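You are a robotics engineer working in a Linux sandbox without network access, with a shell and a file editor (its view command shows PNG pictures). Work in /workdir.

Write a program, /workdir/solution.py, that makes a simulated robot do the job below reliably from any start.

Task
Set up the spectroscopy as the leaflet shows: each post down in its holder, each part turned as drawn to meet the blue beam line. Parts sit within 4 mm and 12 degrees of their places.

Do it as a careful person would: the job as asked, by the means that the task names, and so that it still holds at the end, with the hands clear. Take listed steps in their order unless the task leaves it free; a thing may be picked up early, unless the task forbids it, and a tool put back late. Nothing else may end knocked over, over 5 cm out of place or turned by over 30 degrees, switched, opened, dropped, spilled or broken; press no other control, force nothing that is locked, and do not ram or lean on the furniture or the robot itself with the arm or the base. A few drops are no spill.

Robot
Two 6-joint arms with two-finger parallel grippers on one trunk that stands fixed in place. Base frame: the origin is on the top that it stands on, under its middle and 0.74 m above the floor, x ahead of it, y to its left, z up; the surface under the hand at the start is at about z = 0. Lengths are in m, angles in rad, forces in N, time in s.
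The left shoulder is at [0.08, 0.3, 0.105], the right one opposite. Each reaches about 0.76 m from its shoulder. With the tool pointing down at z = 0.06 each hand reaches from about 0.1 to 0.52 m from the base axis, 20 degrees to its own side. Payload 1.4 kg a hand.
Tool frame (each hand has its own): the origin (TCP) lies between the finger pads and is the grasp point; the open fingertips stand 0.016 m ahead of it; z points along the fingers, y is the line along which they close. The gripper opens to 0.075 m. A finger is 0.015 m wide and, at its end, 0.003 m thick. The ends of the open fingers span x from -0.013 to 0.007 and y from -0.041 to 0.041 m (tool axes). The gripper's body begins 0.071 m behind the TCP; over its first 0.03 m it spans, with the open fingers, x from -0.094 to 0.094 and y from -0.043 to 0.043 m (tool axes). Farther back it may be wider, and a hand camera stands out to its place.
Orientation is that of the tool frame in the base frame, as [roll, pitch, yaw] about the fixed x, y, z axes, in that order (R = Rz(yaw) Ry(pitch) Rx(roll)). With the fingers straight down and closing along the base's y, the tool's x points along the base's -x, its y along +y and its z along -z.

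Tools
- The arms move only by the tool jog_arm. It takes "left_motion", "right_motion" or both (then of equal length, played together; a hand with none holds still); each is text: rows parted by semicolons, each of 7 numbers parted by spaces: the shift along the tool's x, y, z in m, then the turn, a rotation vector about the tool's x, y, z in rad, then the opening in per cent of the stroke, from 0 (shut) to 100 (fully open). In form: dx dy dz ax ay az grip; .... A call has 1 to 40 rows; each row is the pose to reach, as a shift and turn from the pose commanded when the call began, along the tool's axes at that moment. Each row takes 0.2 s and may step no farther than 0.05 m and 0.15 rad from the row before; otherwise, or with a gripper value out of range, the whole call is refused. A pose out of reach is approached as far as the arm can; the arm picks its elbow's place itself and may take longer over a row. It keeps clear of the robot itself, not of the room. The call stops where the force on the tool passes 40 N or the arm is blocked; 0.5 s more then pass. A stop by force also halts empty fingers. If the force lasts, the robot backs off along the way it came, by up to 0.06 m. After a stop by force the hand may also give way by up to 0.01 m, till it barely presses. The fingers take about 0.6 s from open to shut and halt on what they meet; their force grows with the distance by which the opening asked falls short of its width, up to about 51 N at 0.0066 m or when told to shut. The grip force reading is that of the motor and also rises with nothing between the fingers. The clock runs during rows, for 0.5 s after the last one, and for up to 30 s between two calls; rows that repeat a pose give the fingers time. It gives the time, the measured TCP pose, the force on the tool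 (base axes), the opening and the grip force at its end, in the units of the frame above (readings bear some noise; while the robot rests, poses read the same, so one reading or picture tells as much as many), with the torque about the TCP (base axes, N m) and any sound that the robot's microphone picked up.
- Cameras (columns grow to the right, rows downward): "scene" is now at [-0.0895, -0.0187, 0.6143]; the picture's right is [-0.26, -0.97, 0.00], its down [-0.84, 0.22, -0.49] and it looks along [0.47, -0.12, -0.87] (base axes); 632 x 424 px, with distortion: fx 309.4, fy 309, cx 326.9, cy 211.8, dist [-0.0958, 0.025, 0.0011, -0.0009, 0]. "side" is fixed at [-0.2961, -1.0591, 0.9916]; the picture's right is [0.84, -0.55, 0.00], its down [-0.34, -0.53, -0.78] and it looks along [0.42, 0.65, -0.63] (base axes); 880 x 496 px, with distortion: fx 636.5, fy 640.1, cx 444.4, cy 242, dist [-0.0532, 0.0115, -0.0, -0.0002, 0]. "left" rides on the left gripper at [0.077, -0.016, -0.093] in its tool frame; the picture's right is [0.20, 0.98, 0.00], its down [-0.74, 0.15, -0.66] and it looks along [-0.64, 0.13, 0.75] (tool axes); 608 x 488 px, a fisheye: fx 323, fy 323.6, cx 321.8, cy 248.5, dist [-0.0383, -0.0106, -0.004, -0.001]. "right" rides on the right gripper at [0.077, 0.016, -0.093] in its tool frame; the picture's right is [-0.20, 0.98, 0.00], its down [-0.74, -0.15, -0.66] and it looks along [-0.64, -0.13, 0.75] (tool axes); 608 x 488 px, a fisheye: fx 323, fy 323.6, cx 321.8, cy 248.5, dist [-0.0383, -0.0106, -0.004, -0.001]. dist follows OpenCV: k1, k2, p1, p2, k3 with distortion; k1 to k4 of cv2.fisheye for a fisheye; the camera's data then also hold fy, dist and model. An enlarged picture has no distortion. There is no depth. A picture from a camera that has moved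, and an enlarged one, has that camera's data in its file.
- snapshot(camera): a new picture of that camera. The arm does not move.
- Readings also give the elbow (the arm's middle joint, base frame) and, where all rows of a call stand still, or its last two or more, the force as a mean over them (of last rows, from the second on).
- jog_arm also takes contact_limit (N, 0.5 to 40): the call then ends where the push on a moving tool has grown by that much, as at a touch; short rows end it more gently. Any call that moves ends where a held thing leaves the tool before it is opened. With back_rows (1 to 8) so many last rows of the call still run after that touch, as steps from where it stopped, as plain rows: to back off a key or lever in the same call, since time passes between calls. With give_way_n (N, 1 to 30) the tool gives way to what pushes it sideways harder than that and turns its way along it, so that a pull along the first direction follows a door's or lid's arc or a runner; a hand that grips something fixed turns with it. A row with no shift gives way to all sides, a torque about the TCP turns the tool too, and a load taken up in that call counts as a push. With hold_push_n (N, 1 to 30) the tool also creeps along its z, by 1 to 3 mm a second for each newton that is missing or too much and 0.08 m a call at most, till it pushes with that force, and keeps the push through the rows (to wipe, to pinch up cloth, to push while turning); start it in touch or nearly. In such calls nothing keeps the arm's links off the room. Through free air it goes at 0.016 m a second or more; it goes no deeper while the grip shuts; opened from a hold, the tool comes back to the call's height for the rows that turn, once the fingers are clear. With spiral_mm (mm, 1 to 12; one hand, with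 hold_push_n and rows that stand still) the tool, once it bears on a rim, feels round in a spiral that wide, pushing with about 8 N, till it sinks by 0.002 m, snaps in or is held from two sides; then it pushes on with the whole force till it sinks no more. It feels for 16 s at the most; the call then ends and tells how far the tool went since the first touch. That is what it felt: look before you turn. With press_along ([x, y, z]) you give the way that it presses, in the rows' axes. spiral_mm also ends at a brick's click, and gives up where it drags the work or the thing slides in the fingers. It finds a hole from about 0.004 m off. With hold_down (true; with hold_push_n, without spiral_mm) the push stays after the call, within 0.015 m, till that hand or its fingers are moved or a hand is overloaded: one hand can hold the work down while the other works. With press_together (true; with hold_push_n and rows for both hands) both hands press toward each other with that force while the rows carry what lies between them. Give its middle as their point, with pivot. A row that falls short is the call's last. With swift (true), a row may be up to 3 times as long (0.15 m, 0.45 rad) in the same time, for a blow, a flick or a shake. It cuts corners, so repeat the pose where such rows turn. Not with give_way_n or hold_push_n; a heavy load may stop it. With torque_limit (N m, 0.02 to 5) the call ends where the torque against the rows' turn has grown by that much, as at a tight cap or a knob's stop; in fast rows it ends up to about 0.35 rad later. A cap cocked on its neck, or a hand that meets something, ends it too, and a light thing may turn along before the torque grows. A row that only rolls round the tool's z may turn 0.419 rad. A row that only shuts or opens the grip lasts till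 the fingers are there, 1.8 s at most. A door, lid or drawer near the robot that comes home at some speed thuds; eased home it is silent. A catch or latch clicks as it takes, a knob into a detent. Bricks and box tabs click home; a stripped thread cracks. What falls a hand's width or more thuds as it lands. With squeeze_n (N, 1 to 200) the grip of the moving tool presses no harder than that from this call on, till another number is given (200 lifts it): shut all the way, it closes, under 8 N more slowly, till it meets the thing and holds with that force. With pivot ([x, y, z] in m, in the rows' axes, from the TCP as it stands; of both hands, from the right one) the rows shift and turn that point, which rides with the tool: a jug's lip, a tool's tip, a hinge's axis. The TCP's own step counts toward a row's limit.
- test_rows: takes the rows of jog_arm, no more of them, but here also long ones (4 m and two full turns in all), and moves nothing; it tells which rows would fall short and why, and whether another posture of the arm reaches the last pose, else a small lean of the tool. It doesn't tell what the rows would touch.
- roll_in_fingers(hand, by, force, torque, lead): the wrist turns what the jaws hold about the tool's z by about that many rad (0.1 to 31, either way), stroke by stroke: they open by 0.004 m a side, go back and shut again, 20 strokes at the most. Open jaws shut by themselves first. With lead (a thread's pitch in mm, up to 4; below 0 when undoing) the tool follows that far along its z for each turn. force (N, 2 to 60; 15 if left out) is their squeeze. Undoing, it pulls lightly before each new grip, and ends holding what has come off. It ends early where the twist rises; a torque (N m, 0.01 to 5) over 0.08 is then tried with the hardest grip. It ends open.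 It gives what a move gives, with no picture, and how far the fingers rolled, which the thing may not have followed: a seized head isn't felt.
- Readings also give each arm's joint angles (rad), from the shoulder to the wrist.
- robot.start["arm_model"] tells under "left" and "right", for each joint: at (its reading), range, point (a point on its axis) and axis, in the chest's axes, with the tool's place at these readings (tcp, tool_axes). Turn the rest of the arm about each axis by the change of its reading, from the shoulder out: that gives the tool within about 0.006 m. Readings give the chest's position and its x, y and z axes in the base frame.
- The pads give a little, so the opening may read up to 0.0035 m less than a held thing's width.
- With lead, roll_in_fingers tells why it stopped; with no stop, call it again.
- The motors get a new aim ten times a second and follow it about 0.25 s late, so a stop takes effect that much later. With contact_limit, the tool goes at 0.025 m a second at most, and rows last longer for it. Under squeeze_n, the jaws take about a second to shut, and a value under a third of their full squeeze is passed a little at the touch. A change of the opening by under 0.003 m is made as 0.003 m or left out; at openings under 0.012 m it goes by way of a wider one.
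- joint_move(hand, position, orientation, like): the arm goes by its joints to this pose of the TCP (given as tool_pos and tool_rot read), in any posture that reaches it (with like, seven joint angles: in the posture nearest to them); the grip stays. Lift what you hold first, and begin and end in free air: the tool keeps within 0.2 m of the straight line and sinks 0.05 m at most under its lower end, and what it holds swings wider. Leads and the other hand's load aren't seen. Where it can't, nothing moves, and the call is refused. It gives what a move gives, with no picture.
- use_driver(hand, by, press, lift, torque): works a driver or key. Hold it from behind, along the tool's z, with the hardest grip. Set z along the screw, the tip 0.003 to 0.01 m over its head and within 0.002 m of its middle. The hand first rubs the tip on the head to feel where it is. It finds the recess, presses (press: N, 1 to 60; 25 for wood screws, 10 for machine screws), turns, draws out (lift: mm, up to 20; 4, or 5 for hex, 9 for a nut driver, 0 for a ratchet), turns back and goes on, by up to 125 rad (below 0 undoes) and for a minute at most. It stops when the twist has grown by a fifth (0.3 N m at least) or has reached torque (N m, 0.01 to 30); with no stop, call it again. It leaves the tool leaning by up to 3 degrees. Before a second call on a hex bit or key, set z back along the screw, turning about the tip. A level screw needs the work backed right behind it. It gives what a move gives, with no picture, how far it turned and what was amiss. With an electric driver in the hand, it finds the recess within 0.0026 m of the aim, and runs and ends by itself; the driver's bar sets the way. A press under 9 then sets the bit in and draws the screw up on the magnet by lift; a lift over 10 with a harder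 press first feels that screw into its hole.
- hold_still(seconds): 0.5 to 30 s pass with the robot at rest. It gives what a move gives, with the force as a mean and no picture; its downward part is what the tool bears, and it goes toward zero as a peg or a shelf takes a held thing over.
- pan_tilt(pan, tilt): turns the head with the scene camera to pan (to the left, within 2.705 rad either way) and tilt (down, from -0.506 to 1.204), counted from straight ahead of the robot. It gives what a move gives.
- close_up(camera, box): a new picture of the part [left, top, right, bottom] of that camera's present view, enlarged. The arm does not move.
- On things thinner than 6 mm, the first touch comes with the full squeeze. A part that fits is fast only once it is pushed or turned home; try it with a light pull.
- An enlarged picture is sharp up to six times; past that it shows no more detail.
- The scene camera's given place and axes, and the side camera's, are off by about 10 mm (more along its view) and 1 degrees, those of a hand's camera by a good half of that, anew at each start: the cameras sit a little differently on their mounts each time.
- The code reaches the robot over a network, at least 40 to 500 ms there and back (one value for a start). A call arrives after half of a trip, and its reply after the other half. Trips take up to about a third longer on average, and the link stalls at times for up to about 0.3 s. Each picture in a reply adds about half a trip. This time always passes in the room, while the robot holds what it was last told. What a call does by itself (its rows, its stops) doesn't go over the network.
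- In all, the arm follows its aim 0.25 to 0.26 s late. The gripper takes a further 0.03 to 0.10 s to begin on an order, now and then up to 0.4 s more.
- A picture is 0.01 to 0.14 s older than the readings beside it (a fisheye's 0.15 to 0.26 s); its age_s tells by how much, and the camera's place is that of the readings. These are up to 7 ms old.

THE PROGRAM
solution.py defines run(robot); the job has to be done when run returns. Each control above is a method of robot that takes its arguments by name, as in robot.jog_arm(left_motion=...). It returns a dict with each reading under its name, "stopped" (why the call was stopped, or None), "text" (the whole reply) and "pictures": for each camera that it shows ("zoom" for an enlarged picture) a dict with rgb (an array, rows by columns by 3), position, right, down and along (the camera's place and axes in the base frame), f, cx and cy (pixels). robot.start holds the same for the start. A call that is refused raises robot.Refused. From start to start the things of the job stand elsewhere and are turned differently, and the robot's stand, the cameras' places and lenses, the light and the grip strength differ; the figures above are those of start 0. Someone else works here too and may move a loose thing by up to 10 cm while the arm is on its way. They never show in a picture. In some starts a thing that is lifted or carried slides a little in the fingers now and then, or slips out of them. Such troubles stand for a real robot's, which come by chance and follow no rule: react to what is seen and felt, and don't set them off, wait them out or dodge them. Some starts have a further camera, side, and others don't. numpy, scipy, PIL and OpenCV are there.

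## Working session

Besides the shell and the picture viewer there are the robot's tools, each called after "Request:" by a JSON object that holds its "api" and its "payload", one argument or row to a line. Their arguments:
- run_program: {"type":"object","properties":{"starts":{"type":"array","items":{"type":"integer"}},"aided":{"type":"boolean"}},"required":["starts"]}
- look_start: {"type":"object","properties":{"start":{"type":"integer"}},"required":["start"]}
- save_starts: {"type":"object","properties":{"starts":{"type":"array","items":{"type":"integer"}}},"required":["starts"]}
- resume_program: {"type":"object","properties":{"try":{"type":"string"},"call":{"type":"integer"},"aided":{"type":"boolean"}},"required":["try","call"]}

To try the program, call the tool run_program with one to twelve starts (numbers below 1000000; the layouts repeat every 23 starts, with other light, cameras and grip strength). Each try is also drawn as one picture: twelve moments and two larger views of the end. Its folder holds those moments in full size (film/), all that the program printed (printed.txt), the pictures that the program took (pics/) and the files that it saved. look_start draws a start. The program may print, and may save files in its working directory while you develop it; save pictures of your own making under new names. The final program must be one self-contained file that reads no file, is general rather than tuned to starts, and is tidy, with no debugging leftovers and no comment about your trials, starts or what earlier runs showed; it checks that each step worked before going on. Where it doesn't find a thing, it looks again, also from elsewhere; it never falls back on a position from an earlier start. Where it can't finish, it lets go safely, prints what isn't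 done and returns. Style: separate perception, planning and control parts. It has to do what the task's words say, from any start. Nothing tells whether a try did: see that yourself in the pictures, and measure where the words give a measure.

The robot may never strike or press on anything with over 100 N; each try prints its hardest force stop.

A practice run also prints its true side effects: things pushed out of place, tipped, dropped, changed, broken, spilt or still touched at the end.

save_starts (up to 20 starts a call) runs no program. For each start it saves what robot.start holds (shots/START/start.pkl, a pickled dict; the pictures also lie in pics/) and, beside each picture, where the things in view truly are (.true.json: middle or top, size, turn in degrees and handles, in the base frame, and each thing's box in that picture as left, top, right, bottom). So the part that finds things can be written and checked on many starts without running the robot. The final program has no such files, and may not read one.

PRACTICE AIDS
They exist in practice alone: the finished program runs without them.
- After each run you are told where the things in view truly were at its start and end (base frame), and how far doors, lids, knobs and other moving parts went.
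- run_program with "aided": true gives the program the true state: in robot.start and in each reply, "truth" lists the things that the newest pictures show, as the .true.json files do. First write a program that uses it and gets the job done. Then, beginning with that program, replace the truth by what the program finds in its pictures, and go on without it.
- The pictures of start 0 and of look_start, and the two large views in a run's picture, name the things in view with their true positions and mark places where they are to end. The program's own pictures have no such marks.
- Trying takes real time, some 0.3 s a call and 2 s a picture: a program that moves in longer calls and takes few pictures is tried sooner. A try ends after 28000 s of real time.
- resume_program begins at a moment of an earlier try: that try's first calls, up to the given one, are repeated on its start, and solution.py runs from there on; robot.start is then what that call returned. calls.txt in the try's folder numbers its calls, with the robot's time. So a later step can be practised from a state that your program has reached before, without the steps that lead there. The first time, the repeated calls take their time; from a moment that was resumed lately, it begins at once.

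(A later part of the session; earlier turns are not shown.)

Request:
{"api": "run_program", "payload": {
  "starts": [46,47]
}}

```text
start 46: the program crashed; ended at 49 s after 124 calls; force stops 0; side effects: none; picture: runs/016_start46/film.png
truly, at the start (base frame, m): spectroscopy breadboard middle [0.283, -0.108, 0.028], turned 12.0 degrees; cell cradle middle [0.566, 0.136, 0.036], turned -91.0 degrees; red mirror middle [0.455, 0.279, 0.022], turned 169.0 degrees; cube table middle [0.213, 0.138, 0.035], turned 149.0 degrees; red mirror middle [0.361, -0.296, 0.022], turned -50.0 degrees; green detector middle [0.578, -0.434, 0.053], turned -3.0 degrees; blue collimator middle [0.329, 0.29, 0.046], turned -154.0 degrees; gold waveplate middle [0.081, 0.176, 0.048], turned -23.0 degrees; black iris middle [0.137, -0.319, 0.051], turned -92.0 degrees; red mirror middle [0.153, -0.457, 0.022], turned 133.0 degrees; polarising cube middle [0.292, -0.527, 0.01], turned -100.0 degrees; vapour cell middle [0.356, -0.624, 0.013], turned -130.0 degrees; heater jacket middle [0.479, -0.548, 0.016], turned 121.0 degrees; optics stand middle [0.375, 0.135, 0.013], turned -90.0 degrees; cell rest middle [0.29, -0.425, 0.007], turned -90.0 degrees; optics stand middle [0.408, -0.417, 0.013], turned -90.0 degrees
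truly, at the end (base frame, m): spectroscopy breadboard middle [0.283, -0.108, 0.028], turned 12.0 degrees; cell cradle middle [0.566, 0.136, 0.036], turned -91.0 degrees; red mirror middle [0.455, 0.279, 0.022], turned 169.0 degrees; cube table middle [0.213, 0.138, 0.035], turned 149.0 degrees; red mirror middle [0.361, -0.296, 0.022], turned -50.0 degrees; green detector middle [0.578, -0.434, 0.053], turned -3.0 degrees; blue collimator middle [0.329, 0.29, 0.046], turned -154.0 degrees; gold waveplate middle [0.081, 0.176, 0.048], turned -23.0 degrees; black iris middle [0.137, -0.319, 0.051], turned -92.0 degrees; red mirror middle [0.153, -0.457, 0.022], turned 133.0 degrees; polarising cube middle [0.292, -0.527, 0.01], turned -100.0 degrees; vapour cell middle [0.356, -0.624, 0.013], turned -130.0 degrees; heater jacket middle [0.479, -0.548, 0.016], turned 121.0 degrees; optics stand middle [0.375, 0.135, 0.013], turned -90.0 degrees; spectroscopy leaflet middle [0.606, -0.154, 0.133], turned -90.0 degrees; cell rest middle [0.29, -0.425, 0.007], turned -90.0 degrees
Traceback (most recent call last):
  File "solution.py", line 7, in run
    s.survey()
    ~~~~~~~~^^
  File "/workdir/src/scout.py", line 92, in survey
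    standpoints += self.calibrate(arm)
                   ~~~~~~~~~~~~~~^^^^^
  File "/workdir/src/scout.py", line 102, in calibrate
    self.go(arm, postures.pop(np.argmin(np.abs(np.array(postures) - arm.q).max(1))))
    ~~~~~~~^^^^^^^^^^^^^^^^^^^^^^^^^^^^^^^^^^^^^^^^^^^^^^^^^^^^^^^^^^^^^^^^^^^^^^^^^
  File "/workdir/src/scout.py", line 31, in go
    if arm.travel(self.space(arm, carriers=carriers).route(q, self.random), calm=q is not PARK):
                  ~~~~~~~~~~~~~~~~~~~~~~~~~~~~~~~~~~~~~~~~^^^^^^^^^^^^^^^^
  File "/workdir/src/space.py", line 110, in route
    raise Trouble("no free path")
arm.Trouble: no free path

start 47: the program crashed; ended at 96 s after 131 calls; force stops 0; side effects: none; picture: runs/016_start47/film.png
truly, at the start (base frame, m): spectroscopy breadboard middle [0.303, 0.034, 0.028], turned 177.0 degrees; cell cradle middle [0.158, 0.448, 0.036], turned -17.0 degrees; red mirror middle [0.35, 0.203, 0.022], turned 142.0 degrees; cube table middle [0.536, 0.419, 0.035], turned 62.0 degrees; red mirror middle [0.449, -0.363, 0.022], turned -18.0 degrees; green detector middle [0.252, -0.123, 0.053], turned -144.0 degrees; blue collimator middle [0.208, 0.35, 0.046], turned 20.0 degrees; gold waveplate middle [0.558, 0.323, 0.048], turned -81.0 degrees; black iris middle [0.28, -0.295, 0.051], turned 28.0 degrees; red mirror middle [0.562, -0.204, 0.022], turned 152.0 degrees; polarising cube middle [0.156, -0.284, 0.01], turned 45.0 degrees; vapour cell middle [0.128, -0.198, 0.013], turned 163.0 degrees; heater jacket middle [0.347, -0.377, 0.016], turned -122.0 degrees; optics stand middle [0.375, 0.335, 0.013], turned -90.0 degrees; optics stand middle [0.423, -0.203, 0.013], turned -89.0 degrees; cell rest middle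 [0.29, -0.225, 0.007], turned -90.0 degrees
truly, at the end (base frame, m): spectroscopy breadboard middle [0.303, 0.034, 0.028], turned 177.0 degrees; cell cradle middle [0.158, 0.448, 0.036], turned -17.0 degrees; red mirror middle [0.35, 0.203, 0.022], turned 142.0 degrees; cube table middle [0.536, 0.419, 0.035], turned 62.0 degrees; red mirror middle [0.449, -0.363, 0.022], turned -18.0 degrees; green detector middle [0.252, -0.123, 0.053], turned -144.0 degrees; blue collimator middle [0.208, 0.35, 0.046], turned 20.0 degrees; gold waveplate middle [0.558, 0.323, 0.048], turned -81.0 degrees; black iris middle [0.28, -0.295, 0.051], turned 28.0 degrees; red mirror middle [0.562, -0.204, 0.022], turned 152.0 degrees; polarising cube middle [0.156, -0.284, 0.01], turned 45.0 degrees; vapour cell middle [0.128, -0.198, 0.013], turned 163.0 degrees; heater jacket middle [0.347, -0.377, 0.016], turned -122.0 degrees; optics stand middle [0.375, 0.335, 0.013], turned -90.0 degrees; cell rest middle [0.29, -0.225, 0.007], turned -90.0 degrees; optics stand middle [0.423, -0.203, 0.013], turned -89.0 degrees
Traceback (most recent call last):
  File "solution.py", line 7, in run
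    s.survey()
    ~~~~~~~~^^
  File "/workdir/src/scout.py", line 92, in survey
    standpoints += self.calibrate(arm)
                   ~~~~~~~~~~~~~~^^^^^
  File "/workdir/src/scout.py", line 102, in calibrate
    self.go(arm, postures.pop(np.argmin(np.abs(np.array(postures) - arm.q).max(1))))
    ~~~~~~~^^^^^^^^^^^^^^^^^^^^^^^^^^^^^^^^^^^^^^^^^^^^^^^^^^^^^^^^^^^^^^^^^^^^^^^^^
  File "/workdir/src/scout.py", line 31, in go
    if arm.travel(self.space(arm, carriers=carriers).route(q, self.random), calm=q is not PARK):
                  ~~~~~~~~~~~~~~~~~~~~~~~~~~~~~~~~~~~~~~~~^^^^^^^^^^^^^^^^
  File "/workdir/src/space.py", line 110, in route
    raise Trouble("no free path")
arm.Trouble: no free path
```

```bash
cd /workdir; ls; ls src dev runs; wc -l src/*.py
```

```text
dev
pics
runs
shots
solution.py
src
src_old
start0
dev:
__pycache__
acc.py
an_body.py
an_body2.py
an_body3.py
an_dither.py
board0.py
cal0.py
cal1.py
cal2.py
cam0.py
collect_survey.py
ed.py
exp_body.py
exp_dither.py
exp_survey.py
fitdims.py
fitfinger.py
fithold.py
init_parts.py
lag.py
load.py
mont.py
pm.py
rig.py
t1.py
t2.py
t3.py
t4.py
t5.py
t6.py
t7.py
tracer.py
truth.py
vw.py
why.py
wrapper.py

runs:
003_start2
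004_start2
005_start2
006_start11
006_start22
007_start22
008_start11
009_start3
010_start13
010_start14
011_start2
011_start20
011_start23
011_start27
011_start32
011_start38
011_start40
011_start41
011_start42
011_start6
012_start3
013_start3
014_start3
015_start3
016_start46
016_start47

src:
__pycache__
arm.py
body.py
calib.py
fit.py
geom.py
goals.py
hands.py
job.py
kin.py
parts.py
plan.py
scout.py
search.py
shape.py
space.py
view.py
world.py
   164 src/arm.py
    76 src/body.py
    99 src/calib.py
   103 src/fit.py
    95 src/geom.py
    16 src/goals.py
   178 src/hands.py
    68 src/job.py
    71 src/kin.py
   167 src/parts.py
   187 src/plan.py
   177 src/scout.py
   101 src/search.py
   181 src/shape.py
   140 src/space.py
   158 src/view.py
   224 src/world.py
  2205 total
```

```bash
cd /workdir; grep refused runs/016_start4*/log.txt | cut -c1-400 | head -20; cat src/arm.py
```

```text
runs/016_start46/log.txt:[  50   42]    refused (row 38: joint 6 at its end (1 is at the shoulder); short by 0.006 m and 2.845 rad; anothe
runs/016_start46/log.txt:[  51   42]    refused (row 36: joint 6 at its end (1 is at the shoulder); short by 0.004 m and 2.897 rad; anothe
runs/016_start46/log.txt:[  51   42]    refused (row 35: joint 6 at its end (1 is at the shoulder); short by 0.005 m and 2.862 rad; anothe
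runs/016_start46/log.txt:[  51   42]    refused (row 36: joint 6 at its end (1 is at the shoulder); short by 0.005 m and 2.88 rad; another
runs/016_start46/log.txt:[  51   42]    refused (row 33: joint 6 at its end (1 is at the shoulder); short by 0.005 m and 2.88 rad; another
runs/016_start46/log.txt:[  52   42]    refused (row 35: joint 6 at its end (1 is at the shoulder); short by 0.004 m and 2.862 rad; anothe
runs/016_start46/log.txt:[  52   42]    refused (row 36: joint 6 at its end (1 is at the shoulder); short by 0.006 m and 2.81 rad; another
runs/016_start46/log.txt:[  52   42]    refused (row 34: joint 6 at its end (1 is at the shoulder); short by 0.004 m and 2.862 rad; anothe
runs/016_start46/log.txt:[  52   42]    refused (row 34: joint 6 at its end (1 is at the shoulder); short by 0.006 m and 2.845 rad; anothe
runs/016_start46/log.txt:[  52   42]    refused (row 34: joint 6 at its end (1 is at the shoulder); short by 0.004 m and 2.862 rad; anothe
runs/016_start46/log.txt:[  53   42]    refused (row 35: joint 6 at its end (1 is at the shoulder); short by 0.006 m and 2.845 rad; anothe
runs/016_start46/log.txt:[  53   42]    refused (row 34: joint 6 at its end (1 is at the shoulder); short by 0.005 m and 2.775 rad; anothe
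runs/016_start46/log.txt:[  53   42]    refused (row 31: joint 4 at its end (1 is at the shoulder); short by 0.014 m and 5.882 rad; anothe
runs/016_start46/log.txt:[  53   42]    refused (row 32: joint 4 at its end (1 is at the shoulder); short by 0.013 m and 5.917 rad; anothe
runs/016_start46/log.txt:[  54   42]    refused (row 33: joint 4 at its end (1 is at the shoulder); short by 0.008 m and 4.451 rad; anothe
runs/016_start46/log.txt:[  54   42]    refused (row 34: joint 6 at its end (1 is at the shoulder); short by 0.006 m and 2.758 rad; anothe
runs/016_start46/log.txt:[  54   42]    refused (row 31: joint 4 at its end (1 is at the shoulder); short by 0.01 m and 5.899 rad; another
runs/016_start46/log.txt:[  55   42]    refused (row 33: joint 4 at its end (1 is at the shoulder); short by 0.015 m and 5.672 rad; anothe
runs/016_start46/log.txt:[  55   42]    refused (row 32: joint 6 at its end (1 is at the shoulder); short by 0.01 m and 2.932 rad; another
runs/016_start46/log.txt:[  56   42]    refused (row 35: joint 6 at its end (1 is at the shoulder); short by 0.001 m and 2.88 rad; another
from calib import *
#--
# ======================================================================
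# Control: one arm
# ======================================================================

# Friction makes each joint trail its command by about TRAIL. A tremor that dies away cancels that.
TRAIL = np.array([4.5, 11, 7, 8, 7, 7]) * 1e-3
TREMOR = np.array([2.2, -1.8, 1.4, -1.1, 0.8, -0.5, 0])
TREMOR_SIGNS = np.array([(1, 1, a, b, c, 1) for a in SIGNS for b in SIGNS for c in SIGNS])


class Trouble(Exception):
    """A step did not go as planned."""


class Lost(Trouble):
    """A part is not where it was thought to be."""


class Arm:
    """Moves an arm by joint angles. Its aim is where it would come to rest, if nothing held it."""

    def __init__(self, robot, side):
        self.robot, self.side = robot, side
        self.chain = Chain(robot.start["arm_model"][side], np.array(robot.start["chest position"]))
        self.model = ArmModel(self.chain, 1 if side == "left" else -1)
        self.correction, self.opening = np.eye(4), STROKE
        self.held = self.grasp = self.hold = self.hold_width = None
        self.read(robot.start)
        self.aim, self.lead = self.q, np.zeros(6)

    def read(self, reply):
        """Takes in a reply. Its tool pose tells the joint angles more finely than their own readings."""
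        rounded = np.array(reply[self.side + "_joint angles"])[self.chain.used]
        rotation = Rotation.from_euler("xyz", reply[self.side + "_tool_rot"]).as_matrix()
        fine = self.chain.solve(pose(reply[self.side + "_tool_pos"], rotation))[0]
        self.q = fine if np.abs(fine - rounded).max() < 0.03 else rounded
        self.width = reply[self.side + "_width"]

    @property
    def tool(self):
        """True pose of the fingers."""
        return self.correction @ self.model.tool(self.q)

    def solve(self, tools):
        return self.model.solve(inverse(self.correction) @ tools)

    def balls(self, q=None):
        """Balls that cover the arm and its hand, as it stands or at other joint angles."""
        q = self.q if q is None else q
        hand = moved_balls(self.model.tool(q), hand_balls(self.width, self.model.camera))
        return np.r_[arm_balls(self.chain, q), hand[hand[:, 3] > 0]]

    def look(self):
        """A new picture from the hand."""
        view = View(self.robot.snapshot(camera=self.side)["pictures"][self.side])
        view.pose = self.tool @ self.model.camera
        return view

    def fingers(self, tool=None):
        tool = self.tool if tool is None else tool
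        return [Thing(FINGERS[sign], tool @ pose(Y * sign * self.width / 2), halo=1.2 * MM) for sign in SIGNS]

    def motion(self, path, opening):
        """The argument that gives the robot a path of joint angles as rows."""
        rows = inverse(self.chain.forward(self.aim + self.lead)) @ self.chain.forward(path)
        return {self.side + "_motion": ";".join(
            " ".join(f"{v:.5f}" for v in (*row[:3, 3], *turn_vector(row), 100 * opening / STROKE)) for row in rows)}

    def permits(self, path, opening=None):
        """Whether the robot itself finds a path in reach and clear of its body."""
        path = path[np.linspace(0, len(path) - 1, min(len(path), 40)).round().astype(int)]
        try:
            reply = self.robot.test_rows(**self.motion(path, self.opening if opening is None else opening))
        except self.robot.Refused:
            return True
        trace('permits', reply["text"])
        return "fall short" not in reply["text"]

    def send(self, aims, leads, **options):
        """Commands joint angles, each with its lead. Tells whether all of them were run."""
        for first in range(0, len(aims), 40):
            some_aims, some_leads = aims[first:first + 40], leads[first:first + 40]
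            reply = self.robot.jog_arm(**self.motion(some_aims + some_leads, self.opening), **options)
            self.read(reply)
            trace('move', self, some_aims, some_leads, reply)
            self.aim, self.lead = some_aims[-1], some_leads[-1]
            if reply["stopped"] or "out of reach" in reply["text"]:
                self.aim, self.lead = self.q, np.zeros(6)
                return False
        return True

    def follow(self, path, touching=False, trembling=False, calm=True):
        """Runs through joint angles, and calms the joints' friction at the end.

        Unless the hand is touching something, the next move counts from where this one got to."""
        sways = self.chain.forward(path[-1] + TRAIL * TREMOR_SIGNS) - self.chain.forward(path[-1])
        tremor = TRAIL * TREMOR_SIGNS[np.linalg.norm(sways[:, :3] @ (0, 0, 0.04, 1), axis=1).argmin()]
        leads = [self.lead]
        for step in np.diff(np.r_[[self.aim], path], axis=0):
            leads.append(np.sign(step) * TRAIL + (leads[-1] - np.sign(step) * TRAIL) * np.exp(-np.abs(step) / 0.003))
        leads = 1.8 * np.outer((-1) ** np.arange(len(path), 0, -1), tremor) if trembling else np.array(leads[1:])
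        if calm:
            ending = TREMOR[2 * trembling:]
            path, leads = np.r_[path, [path[-1]] * len(ending)], np.r_[leads, np.outer(ending, tremor)]
        done = self.send(np.array(path), leads)
        if not touching:
            self.aim = self.q
        return done

    def paced(self, corners, pace):
        """Rows along straight lines through joint angles, easing in and out; pace 1 is the fastest."""
        corners = np.r_[[self.aim], corners]
        fine = np.concatenate([np.linspace(a, b, 10, endpoint=False) for a, b in zip(corners, corners[1:])]
                              + [corners[-1:]])
        tools = self.chain.forward(fine)
        effort = np.max([np.linalg.norm(np.diff(tools[:, :3, 3], axis=0), axis=1) / 0.034,
                         np.linalg.norm(np.diff(tools[:, :3, :3], axis=0), axis=(1, 2)) / (0.105 * np.sqrt(2)),
                         np.abs(np.diff(fine, axis=0)).max(1) / 0.105], axis=0) / pace
        length = np.r_[0, np.cumsum(effort + 1e-9)]
        steps = np.r_[0.5, np.ones(max(int(np.ceil(length[-1] - 1)), 0)), 0.5] if length[-1] > 0.5 else np.ones(1)
        marks = np.cumsum(steps) * length[-1] / steps.sum()
        return np.transpose([np.interp(marks, length, angles) for angles in fine.T])

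    def travel(self, corners, pace=1.0, **manner):
        return self.follow(self.paced(corners, pace), **manner)

    def along(self, tools, pace=0.3, **manner):
        """Moves the fingers through poses."""
        corners, margins = self.solve(np.array(tools))
        if margins.min() < -0.01 or np.abs(np.diff(np.r_[[self.aim], corners], axis=0)).max() > 1.0:
            raise Trouble("the arm can't follow the line")
        return self.travel(corners, pace, **manner)

    def straight(self, target, pace=0.3, **manner):
        start = self.correction @ self.model.tool(self.aim)
        return self.along([blend(start, target, share) for share in np.linspace(0, 1, 6)[1:]], pace, **manner)

    def settle(self, target, point, tolerance):
        """Corrects the fingers' pose till a point that rides with them is where it should be."""
        for _ in range(3):
            error = pose_error(self.tool, target, point)
            if np.linalg.norm(error[:3] * (1, 1, 0.6)) < tolerance and np.linalg.norm(error[3:]) < 20 * tolerance:
                break
            self.straight(target)

    def grip(self, opening, **options):
        """Opens or shuts the fingers, and waits till they have stopped."""
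        self.opening = float(np.clip(opening, 0, STROKE))
        self.send(np.array([self.aim] * 2), np.array([self.lead] * 2), **options)
        for _ in range(5):
            width = self.width
            if opening > 0 and abs(width - self.opening) < 2 * MM:
                break
            self.send(self.aim[None], self.lead[None])
            if abs(self.width - width) < 0.4 * MM:
                break

    def check_hold(self):
        if self.held and self.width < min(self.hold_width - 6 * MM, 0.5 * self.hold_width):
            part, self.held = self.held, None
            part.pose = self.tool @ self.hold
            raise Lost(f"the {part.kind.name} slipped out of the fingers")
```

```bash
cd /workdir; cat src/geom.py src/kin.py src/shape.py
```

```text
from functools import cached_property, lru_cache
import numpy as np
import cv2
from scipy.optimize import least_squares
from scipy.spatial import ConvexHull, cKDTree
from scipy.spatial.transform import Rotation
def trace(*a,**k): HOOK[0](*a,**k)
HOOK=[lambda *a,**k:None]
#--
# ======================================================================
# Geometry: poses are 4 x 4 matrices, lengths in m, angles in rad
# ======================================================================

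MM = 0.001
X, Y, Z = np.eye(3)


def unit(v):
    v = np.asarray(v, float)
    return v / (np.linalg.norm(v, axis=-1, keepdims=True) + 1e-12)


def turn(vector):
    """Rotation matrix of a rotation vector."""
    return cv2.Rodrigues(np.asarray(vector, float).reshape(3, 1))[0]


def turn_vector(rotation):
    return Rotation.from_matrix(rotation[:3, :3]).as_rotvec()


def turn_between(a, b):
    """Smallest rotation that takes direction a to direction b."""
    axis = np.cross(a, b)
    if np.linalg.norm(axis) < 1e-9 and np.dot(a, b) < 0:
        return turn(np.pi * unit(np.cross(a, X if abs(a[0]) < 0.9 else Y)))
    return turn(unit(axis) * np.arctan2(np.linalg.norm(axis), np.dot(a, b)))


def angle_between(a, b):
    return float(np.arctan2(np.linalg.norm(np.cross(a, b)), np.dot(a, b)))


def spins(count, whole=2 * np.pi):
    """Rotations about z, evenly spread."""
    return [turn(Z * whole * k / count) for k in range(count)]


def wrap(angle, period=2 * np.pi):
    return (angle + period / 2) % period - period / 2


def pose(position=(0, 0, 0), rotation=None):
    result = np.eye(4)
    result[:3, 3] = position
    if rotation is not None:
        result[:3, :3] = rotation
    return result


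def inverse(p):
    return pose(-p[:3, :3].T @ p[:3, 3], p[:3, :3].T)


def nudge(vector):
    """Pose of a shift and a rotation vector, given as six numbers."""
    return pose(vector[:3], turn(vector[3:6]))


def apply(p, points):
    return np.asarray(points) @ p[:3, :3].T + p[:3, 3]


def shifted(p, shift):
    return pose(p[:3, 3] + shift, p[:3, :3])


def turned_about(p, point, rotation):
    """Pose p, turned about a point of the frame that it is given in."""
    return pose(point + rotation @ (p[:3, 3] - point), rotation @ p[:3, :3])


def heading(p):
    return float(np.arctan2(p[1, 0], p[0, 0]))


def gap(a, b):
    """Distance and angle between two poses."""
    return (float(np.linalg.norm(a[:3, 3] - b[:3, 3])),
            float(np.linalg.norm(turn_vector(a[:3, :3].T @ b[:3, :3]))))


def blend(a, b, share):
    return pose(a[:3, 3] + share * (b[:3, 3] - a[:3, 3]),
                a[:3, :3] @ turn(share * turn_vector(a[:3, :3].T @ b[:3, :3])))
from geom import *
#--
# ======================================================================
# Kinematics of one arm
# ======================================================================

class Chain:
    """Base yaw, three pitch joints, a side joint and a roll; sizes come from the arm model."""

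    def __init__(self, model, chest):
        used = [i for i, axis in enumerate(model["axis"]) if np.any(axis)]
        self.used = used
        self.at = np.array(model["at"], float)[used]
        self.limits = np.array(model["range"], float)[used]
        self.points = np.array(model["point"], float)[used] + chest
        self.axes = unit(np.array(model["axis"], float)[used])
        left, _, right = np.linalg.svd(np.array(model["tool_axes"], float).T)
        self.tool = pose(np.array(model["tcp"]) + chest, left @ right)
        self.sense = float(np.sign(self.axes[0, 2]))
        self.base = self.points[0] * (1, 1, 0)
        p, roll_axis = self.points, self.tool[:3, 2]
        wrist = p[5] + roll_axis * np.dot(p[4] - p[5], roll_axis)
        self.shoulder = np.array([np.linalg.norm((p[1] - p[0])[:2]), p[1, 2]])
        self.lengths = [np.linalg.norm(b - a) for a, b in ((p[1], p[2]), (p[2], p[3]), (p[3], wrist))]
        self.crank = angle_between(p[2] - p[1], p[3] - p[2]) - self.at[2]
        self.wrist_in_tool = apply(inverse(self.tool), wrist)
        self.twists = np.zeros((6, 4, 4))
        self.twists[:, :3, :3] = np.cross(np.eye(3), self.axes[:, None])
        self.twists[:, :3, 3] = np.cross(self.points, self.axes)

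    def forward(self, q):
        """Tool poses for joint angles (..., 6)."""
        moved = np.eye(4)
        for twist, angle in zip(self.twists, np.moveaxis(q - self.at, -1, 0)):
            angle = angle[..., None, None]
            moved = moved @ (np.eye(4) + np.sin(angle) * twist + (1 - np.cos(angle)) * (twist @ twist))
        return moved @ self.tool

    def solve(self, tools, offsets=0.0):
        """Joint angles for tool poses (..., 4, 4), and how far they stay inside their ranges."""
        tools = np.asarray(tools)
        along, across = tools[..., :3, 2], tools[..., :3, 0]
        wrist = tools[..., :3, 3] + tools[..., :3, :3] @ self.wrist_in_tool - self.base
        azimuth = np.arctan2(wrist[..., 1], wrist[..., 0])
        out = np.stack([np.cos(azimuth), np.sin(azimuth), 0 * azimuth], -1)
        normal = np.cross(Z, out)
        side = np.arcsin(np.clip((along * normal).sum(-1), -1, 1))
        pitch = np.arctan2((along * out).sum(-1), along[..., 2]) % (2 * np.pi)
        upper, fore, last = self.lengths
        r = np.hypot(wrist[..., 0], wrist[..., 1]) - last * np.sin(pitch) - self.shoulder[0]
        z = wrist[..., 2] - last * np.cos(pitch) - self.shoulder[1]
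        cosine = (r * r + z * z - upper ** 2 - fore ** 2) / (2 * upper * fore)
        bend = np.arccos(np.clip(cosine, -1, 1))
        lift = np.arctan2(r, z) - np.arctan2(fore * np.sin(bend), upper + fore * np.cos(bend))
        unrolled = np.cos(pitch)[..., None] * out - np.sin(pitch)[..., None] * Z
        roll = np.arctan2((np.cross(unrolled, across) * along).sum(-1), (unrolled * across).sum(-1))
        q = np.stack([self.sense * azimuth, lift, bend - self.crank, pitch - lift - bend + self.crank,
                      np.pi / 2 - self.sense * side, self.sense * roll], -1) - offsets
        margin = np.minimum(q - self.limits[:, 0], self.limits[:, 1] - q).min(-1)
        margin = np.minimum(margin, 2 * np.hypot(wrist[..., 0], wrist[..., 1]) - 0.07)
        return q, np.minimum(margin, np.where(cosine < 1, bend - 0.25, 0.75 - cosine))

    def skeleton(self, q):
        """Shoulder, elbow, wrist joint and wrist centre for joint angles (..., 6)."""
        azimuth = self.sense * q[..., 0]
        out = np.stack([np.cos(azimuth), np.sin(azimuth), 0 * azimuth], -1)
        points = [self.base + self.shoulder[0] * out + self.shoulder[1] * Z]
        slopes = (q[..., 1], q[..., 1] + q[..., 2] + self.crank, q[..., 1:4].sum(-1))
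        for length, slope in zip(self.lengths, slopes):
            points.append(points[-1] + length * (np.sin(slope)[..., None] * out + np.cos(slope)[..., None] * Z))
        return np.stack(points, -2)
from geom import *
#--
# ======================================================================
# Shapes: unions of convex pieces, with points on their edges and faces
# ======================================================================

PAINTS = ("grey", "steel", "glass", "black", "red", "orange", "gold", "green", "blue", "purple")
PAINT_WEIGHTS = np.array([0.1, 0.3, 0.3, 1, 1, 1, 1, 1, 1, 1])
SLAB_NORMALS = unit([X, Y, Z, X + Y, X - Y, X + Z, X - Z, Y + Z, Y - Z])


def block(xs, ys, zs, paint, bevel=0.0):
    """A box between the given limits in mm, with bevelled edges."""
    middle = np.mean([xs, ys, zs], axis=1)
    half = np.ptp([xs, ys, zs], axis=1) / 2
    signs = np.array([[a, b, c] for a in (-1, 1) for b in (-1, 1) for c in (-1, 1)])
    corners = [middle + signs * (half - bevel * (1 - axis)) for axis in np.eye(3)]
    return np.unique(np.concatenate(corners), axis=0) * MM, paint


def circle(axis, centre, level, radius, sides=24):
    """Points in mm round an axis (0, 1 or 2); centre holds the two other coordinates."""
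    angles = (np.arange(sides) + 0.5) * 2 * np.pi / sides
    flat = np.asarray(centre) + radius * np.c_[np.cos(angles), np.sin(angles)]
    return np.insert(flat, axis, level, axis=1)


def rod(axis, centre, ends, radius, paint, bevel=(0.0, 0.0), sides=24):
    rings = [circle(axis, centre, level, r, sides) for level, r in
             ((ends[0], radius - bevel[0]), (ends[0] + bevel[0], radius),
              (ends[1] - bevel[1], radius), (ends[1], radius - bevel[1]))]
    return np.unique(np.concatenate(rings), axis=0) * MM, paint


def solid(corners, paint):
    return np.array(corners, float) * MM, paint


def outline(corners, normal, paint=None):
    """A closed line drawn on a face that has the given normal."""
    return np.array(corners, float) * MM, np.array(normal, float), paint


class Shape:
    def __init__(self, pieces, outlines=(), spacing=2.0 * MM):
        self.pieces = pieces
        self.corners = np.concatenate([corners for corners, _ in pieces])
        self.low, self.high = self.corners.min(0), self.corners.max(0)
        self.middle = (self.low + self.high) / 2
        self.radius = np.linalg.norm(self.corners - self.middle, axis=1).max()
        hulls = [ConvexHull(corners) for corners, _ in pieces]
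        self.centre_of_mass = np.average([c.mean(0) for c, _ in pieces], axis=0, weights=[h.volume for h in hulls])
        planes = [np.unique(np.round(hull.equations, 6), axis=0) for hull in hulls]
        self.planes = np.concatenate(planes)
        self.first_plane = np.cumsum([0] + [len(p) for p in planes[:-1]])
        slabs = np.array([[(c @ SLAB_NORMALS.T).min(0), (c @ SLAB_NORMALS.T).max(0)] for c, _ in pieces])
        self.slab_middle, self.slab_half = slabs.mean(1), np.ptp(slabs, axis=1) / 2
        self._find_edges(hulls, outlines, spacing)
        self._find_skin(hulls, 1.5 * spacing)
        self.glances = {}

    @cached_property
    def hull_points(self):
        """Points about 7 mm apart all over the shape, its outermost corners among them."""
        points = np.r_[self.corners[np.argmax(self.corners @ np.r_[SLAB_NORMALS, -SLAB_NORMALS].T, axis=0)], self.skin]
        kept = list(range(18))
        nearest = np.linalg.norm(points[:, None] - points[kept], axis=2).min(1)
        while nearest.max() > 7 * MM:
            kept.append(nearest.argmax())
            nearest = np.minimum(nearest, np.linalg.norm(points - points[kept[-1]], axis=1))
        return points[kept]

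    def depths(self, points):
        """How far points lie outside each piece (below zero: inside)."""
        return np.maximum.reduceat(points @ self.planes[:, :3].T + self.planes[:, 3], self.first_plane, axis=-1)

    def _find_edges(self, hulls, outlines, spacing):
        lines = []
        for number, hull in enumerate(hulls):
            for face, neighbours in enumerate(hull.neighbors):
                for corner, other in enumerate(neighbours):
                    a, b = hull.equations[face, :3], hull.equations[other, :3]
                    if other > face and a @ b < 0.9999:
                        ends = hull.points[np.delete(hull.simplices[face], corner)]
                        lines.append((*ends, a, b, a @ b < 0.88, self.pieces[number][1], number))
        for corners, normal, paint in outlines:
            for a, b in zip(corners, np.roll(corners, -1, axis=0)):
                lines.append((a, b, normal, normal, True, paint, -1))
        rows, rest = [], 0.5
        for a, b, *details in lines:
            rest += np.linalg.norm(b - a) / spacing
            count, rest = int(rest), rest % 1
            rows += [(a + (b - a) * (i + 0.5) / count, unit(b - a), *details) for i in range(count)]
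        at, along, first, second, crease, paint, owner = (np.array(column) for column in zip(*rows))
        others = np.arange(len(hulls)) != owner[:, None]
        keep = ~((self.depths(at) < -0.1 * MM) & others).any(1)
        alike = others & (np.array([p for _, p in self.pieces], object) == paint[:, None]) & (owner >= 0)[:, None]
        for a, b in ((first, second), (second, first)):
            beyond = unit(b - a * (a * b).sum(1, keepdims=True))
            keep &= ~((self.depths(at + 0.4 * MM * beyond - 0.1 * MM * a) < 0) & alike).any(1)
        self.edge, self.edge_along, self.crease = at[keep], along[keep], crease[keep]
        self.edge_faces = np.stack([first[keep], second[keep]], 1)
        self.edge_sharp = np.where((owner < 0) | ((first * second).sum(1) < 0.3), 1.0, 0.4)[keep]

    def _find_skin(self, hulls, spacing):
        random, found = np.random.default_rng(0), []
        for hull, (_, paint) in zip(hulls, self.pieces):
            triangles = hull.points[hull.simplices]
            areas = np.linalg.norm(np.cross(*(triangles[:, 1:] - triangles[:, :1]).swapaxes(0, 1)), axis=1) / 2
            count = int(areas.sum() / spacing ** 2) + 1
            faces = np.searchsorted(np.cumsum(areas), (np.arange(count) + 0.5) * areas.sum() / count)
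            points = np.einsum("nk,nkd->nd", random.dirichlet([1, 1, 1], count), triangles[faces])
            found.append(np.c_[points, hull.equations[faces, :3], np.full(count, PAINTS.index(paint))])
        found = np.concatenate(found)
        found = found[self.depths(found[:, :3] + 0.2 * MM * found[:, 3:6]).min(1) > 0]
        self.skin, self.skin_normal, self.skin_paint = found[:, :3], found[:, 3:6], found[:, 6].astype(int)

    def hides(self, points, eye, grown=-0.15 * MM):
        """Which of the points the shape hides from an eye (all in its own frame)."""
        planes = self.planes.astype(np.float32)
        start = points.astype(np.float32) @ planes[:, :3].T + (planes[:, 3] - np.float32(grown))
        end = planes[:, :3] @ eye.astype(np.float32) + (planes[:, 3] - np.float32(grown))
        with np.errstate(divide="ignore", invalid="ignore"):
            share = start / (start - end)
        enter = np.where(start > 0, np.where(end > 0, 2, share), 0)
        leave = np.where((start <= 0) & (end > 0), share, 1)
        return (np.maximum.reduceat(enter, self.first_plane, axis=1)
                < np.minimum.reduceat(leave, self.first_plane, axis=1)).any(1)

    def seen_edges(self, eye):
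        """Numbers of the edge points that an eye sees, and which of them lie on a contour."""
        facing = np.einsum("nkd,nd->nk", self.edge_faces, eye - self.edge) > 0
        contour = facing[:, 0] != facing[:, 1]
        numbers = np.flatnonzero(contour | (self.crease & facing[:, 0]))
        numbers = numbers[~self.hides(self.edge[numbers], eye)]
        return numbers, contour[numbers]

    def seen_skin(self, eye):
        slant = (self.skin_normal * unit(eye - self.skin)).sum(1)
        numbers = np.flatnonzero(slant > 0.1)
        numbers = numbers[~self.hides(self.skin[numbers], eye)]
        return numbers, slant[numbers]

    def glance(self, eye, count=70):
        """Numbers of a few of the edge points and of the face points in sight from about there."""
        distance = np.linalg.norm(eye - self.middle)
        key = (*np.round(5 * (eye - self.middle) / distance).astype(int), round(np.log(distance)))
        if key not in self.glances:
            edges, contour = self.seen_edges(eye)
            faces, slant = self.seen_skin(eye)
            self.glances[key] = (thinned(edges, np.where(contour, 1.0, 0.6 * self.edge_sharp[edges]), count),
                                 thinned(faces, slant * PAINT_WEIGHTS[self.skin_paint[faces]], count // 2))
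        return self.glances[key]

    def distances(self, points):
        """Lower bounds of how far points lie from the shape."""
        if len(self.planes) < 10:
            return self.depths(points).min(1)
        along = points @ SLAB_NORMALS.T
        return (np.abs(along[:, None] - self.slab_middle) - self.slab_half).max(2).min(1)

    def resting_turns(self):
        """Orientations in which the shape can lie on a flat top, the steadiest first."""
        centre = self.centre_of_mass
        planes = ConvexHull(self.corners).equations
        heights = -(planes[:, :3] @ centre + planes[:, 3])
        normals = []
        for normal in planes[np.argsort(heights), :3]:
            if all(normal @ other < 0.97 for other in normals):
                tipped = unit(normal + 0.2 * unit(np.cross(normal, SLAB_NORMALS + 0.01)))
                tipped = np.r_[tipped, unit(2 * normal - tipped)]
                if ((self.corners - centre) @ tipped.T).max(0).min() > ((self.corners - centre) @ normal).max():
                    normals.append(normal)
        return [turn_between(normal, -Z) for normal in normals]


def thinned(numbers, weights, count):
    """About count of the numbers, evenly drawn by weight."""
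    if not len(numbers):
        return numbers
    return numbers[np.searchsorted(np.cumsum(weights), (np.arange(count) + 0.5) * weights.sum() / count)]
```

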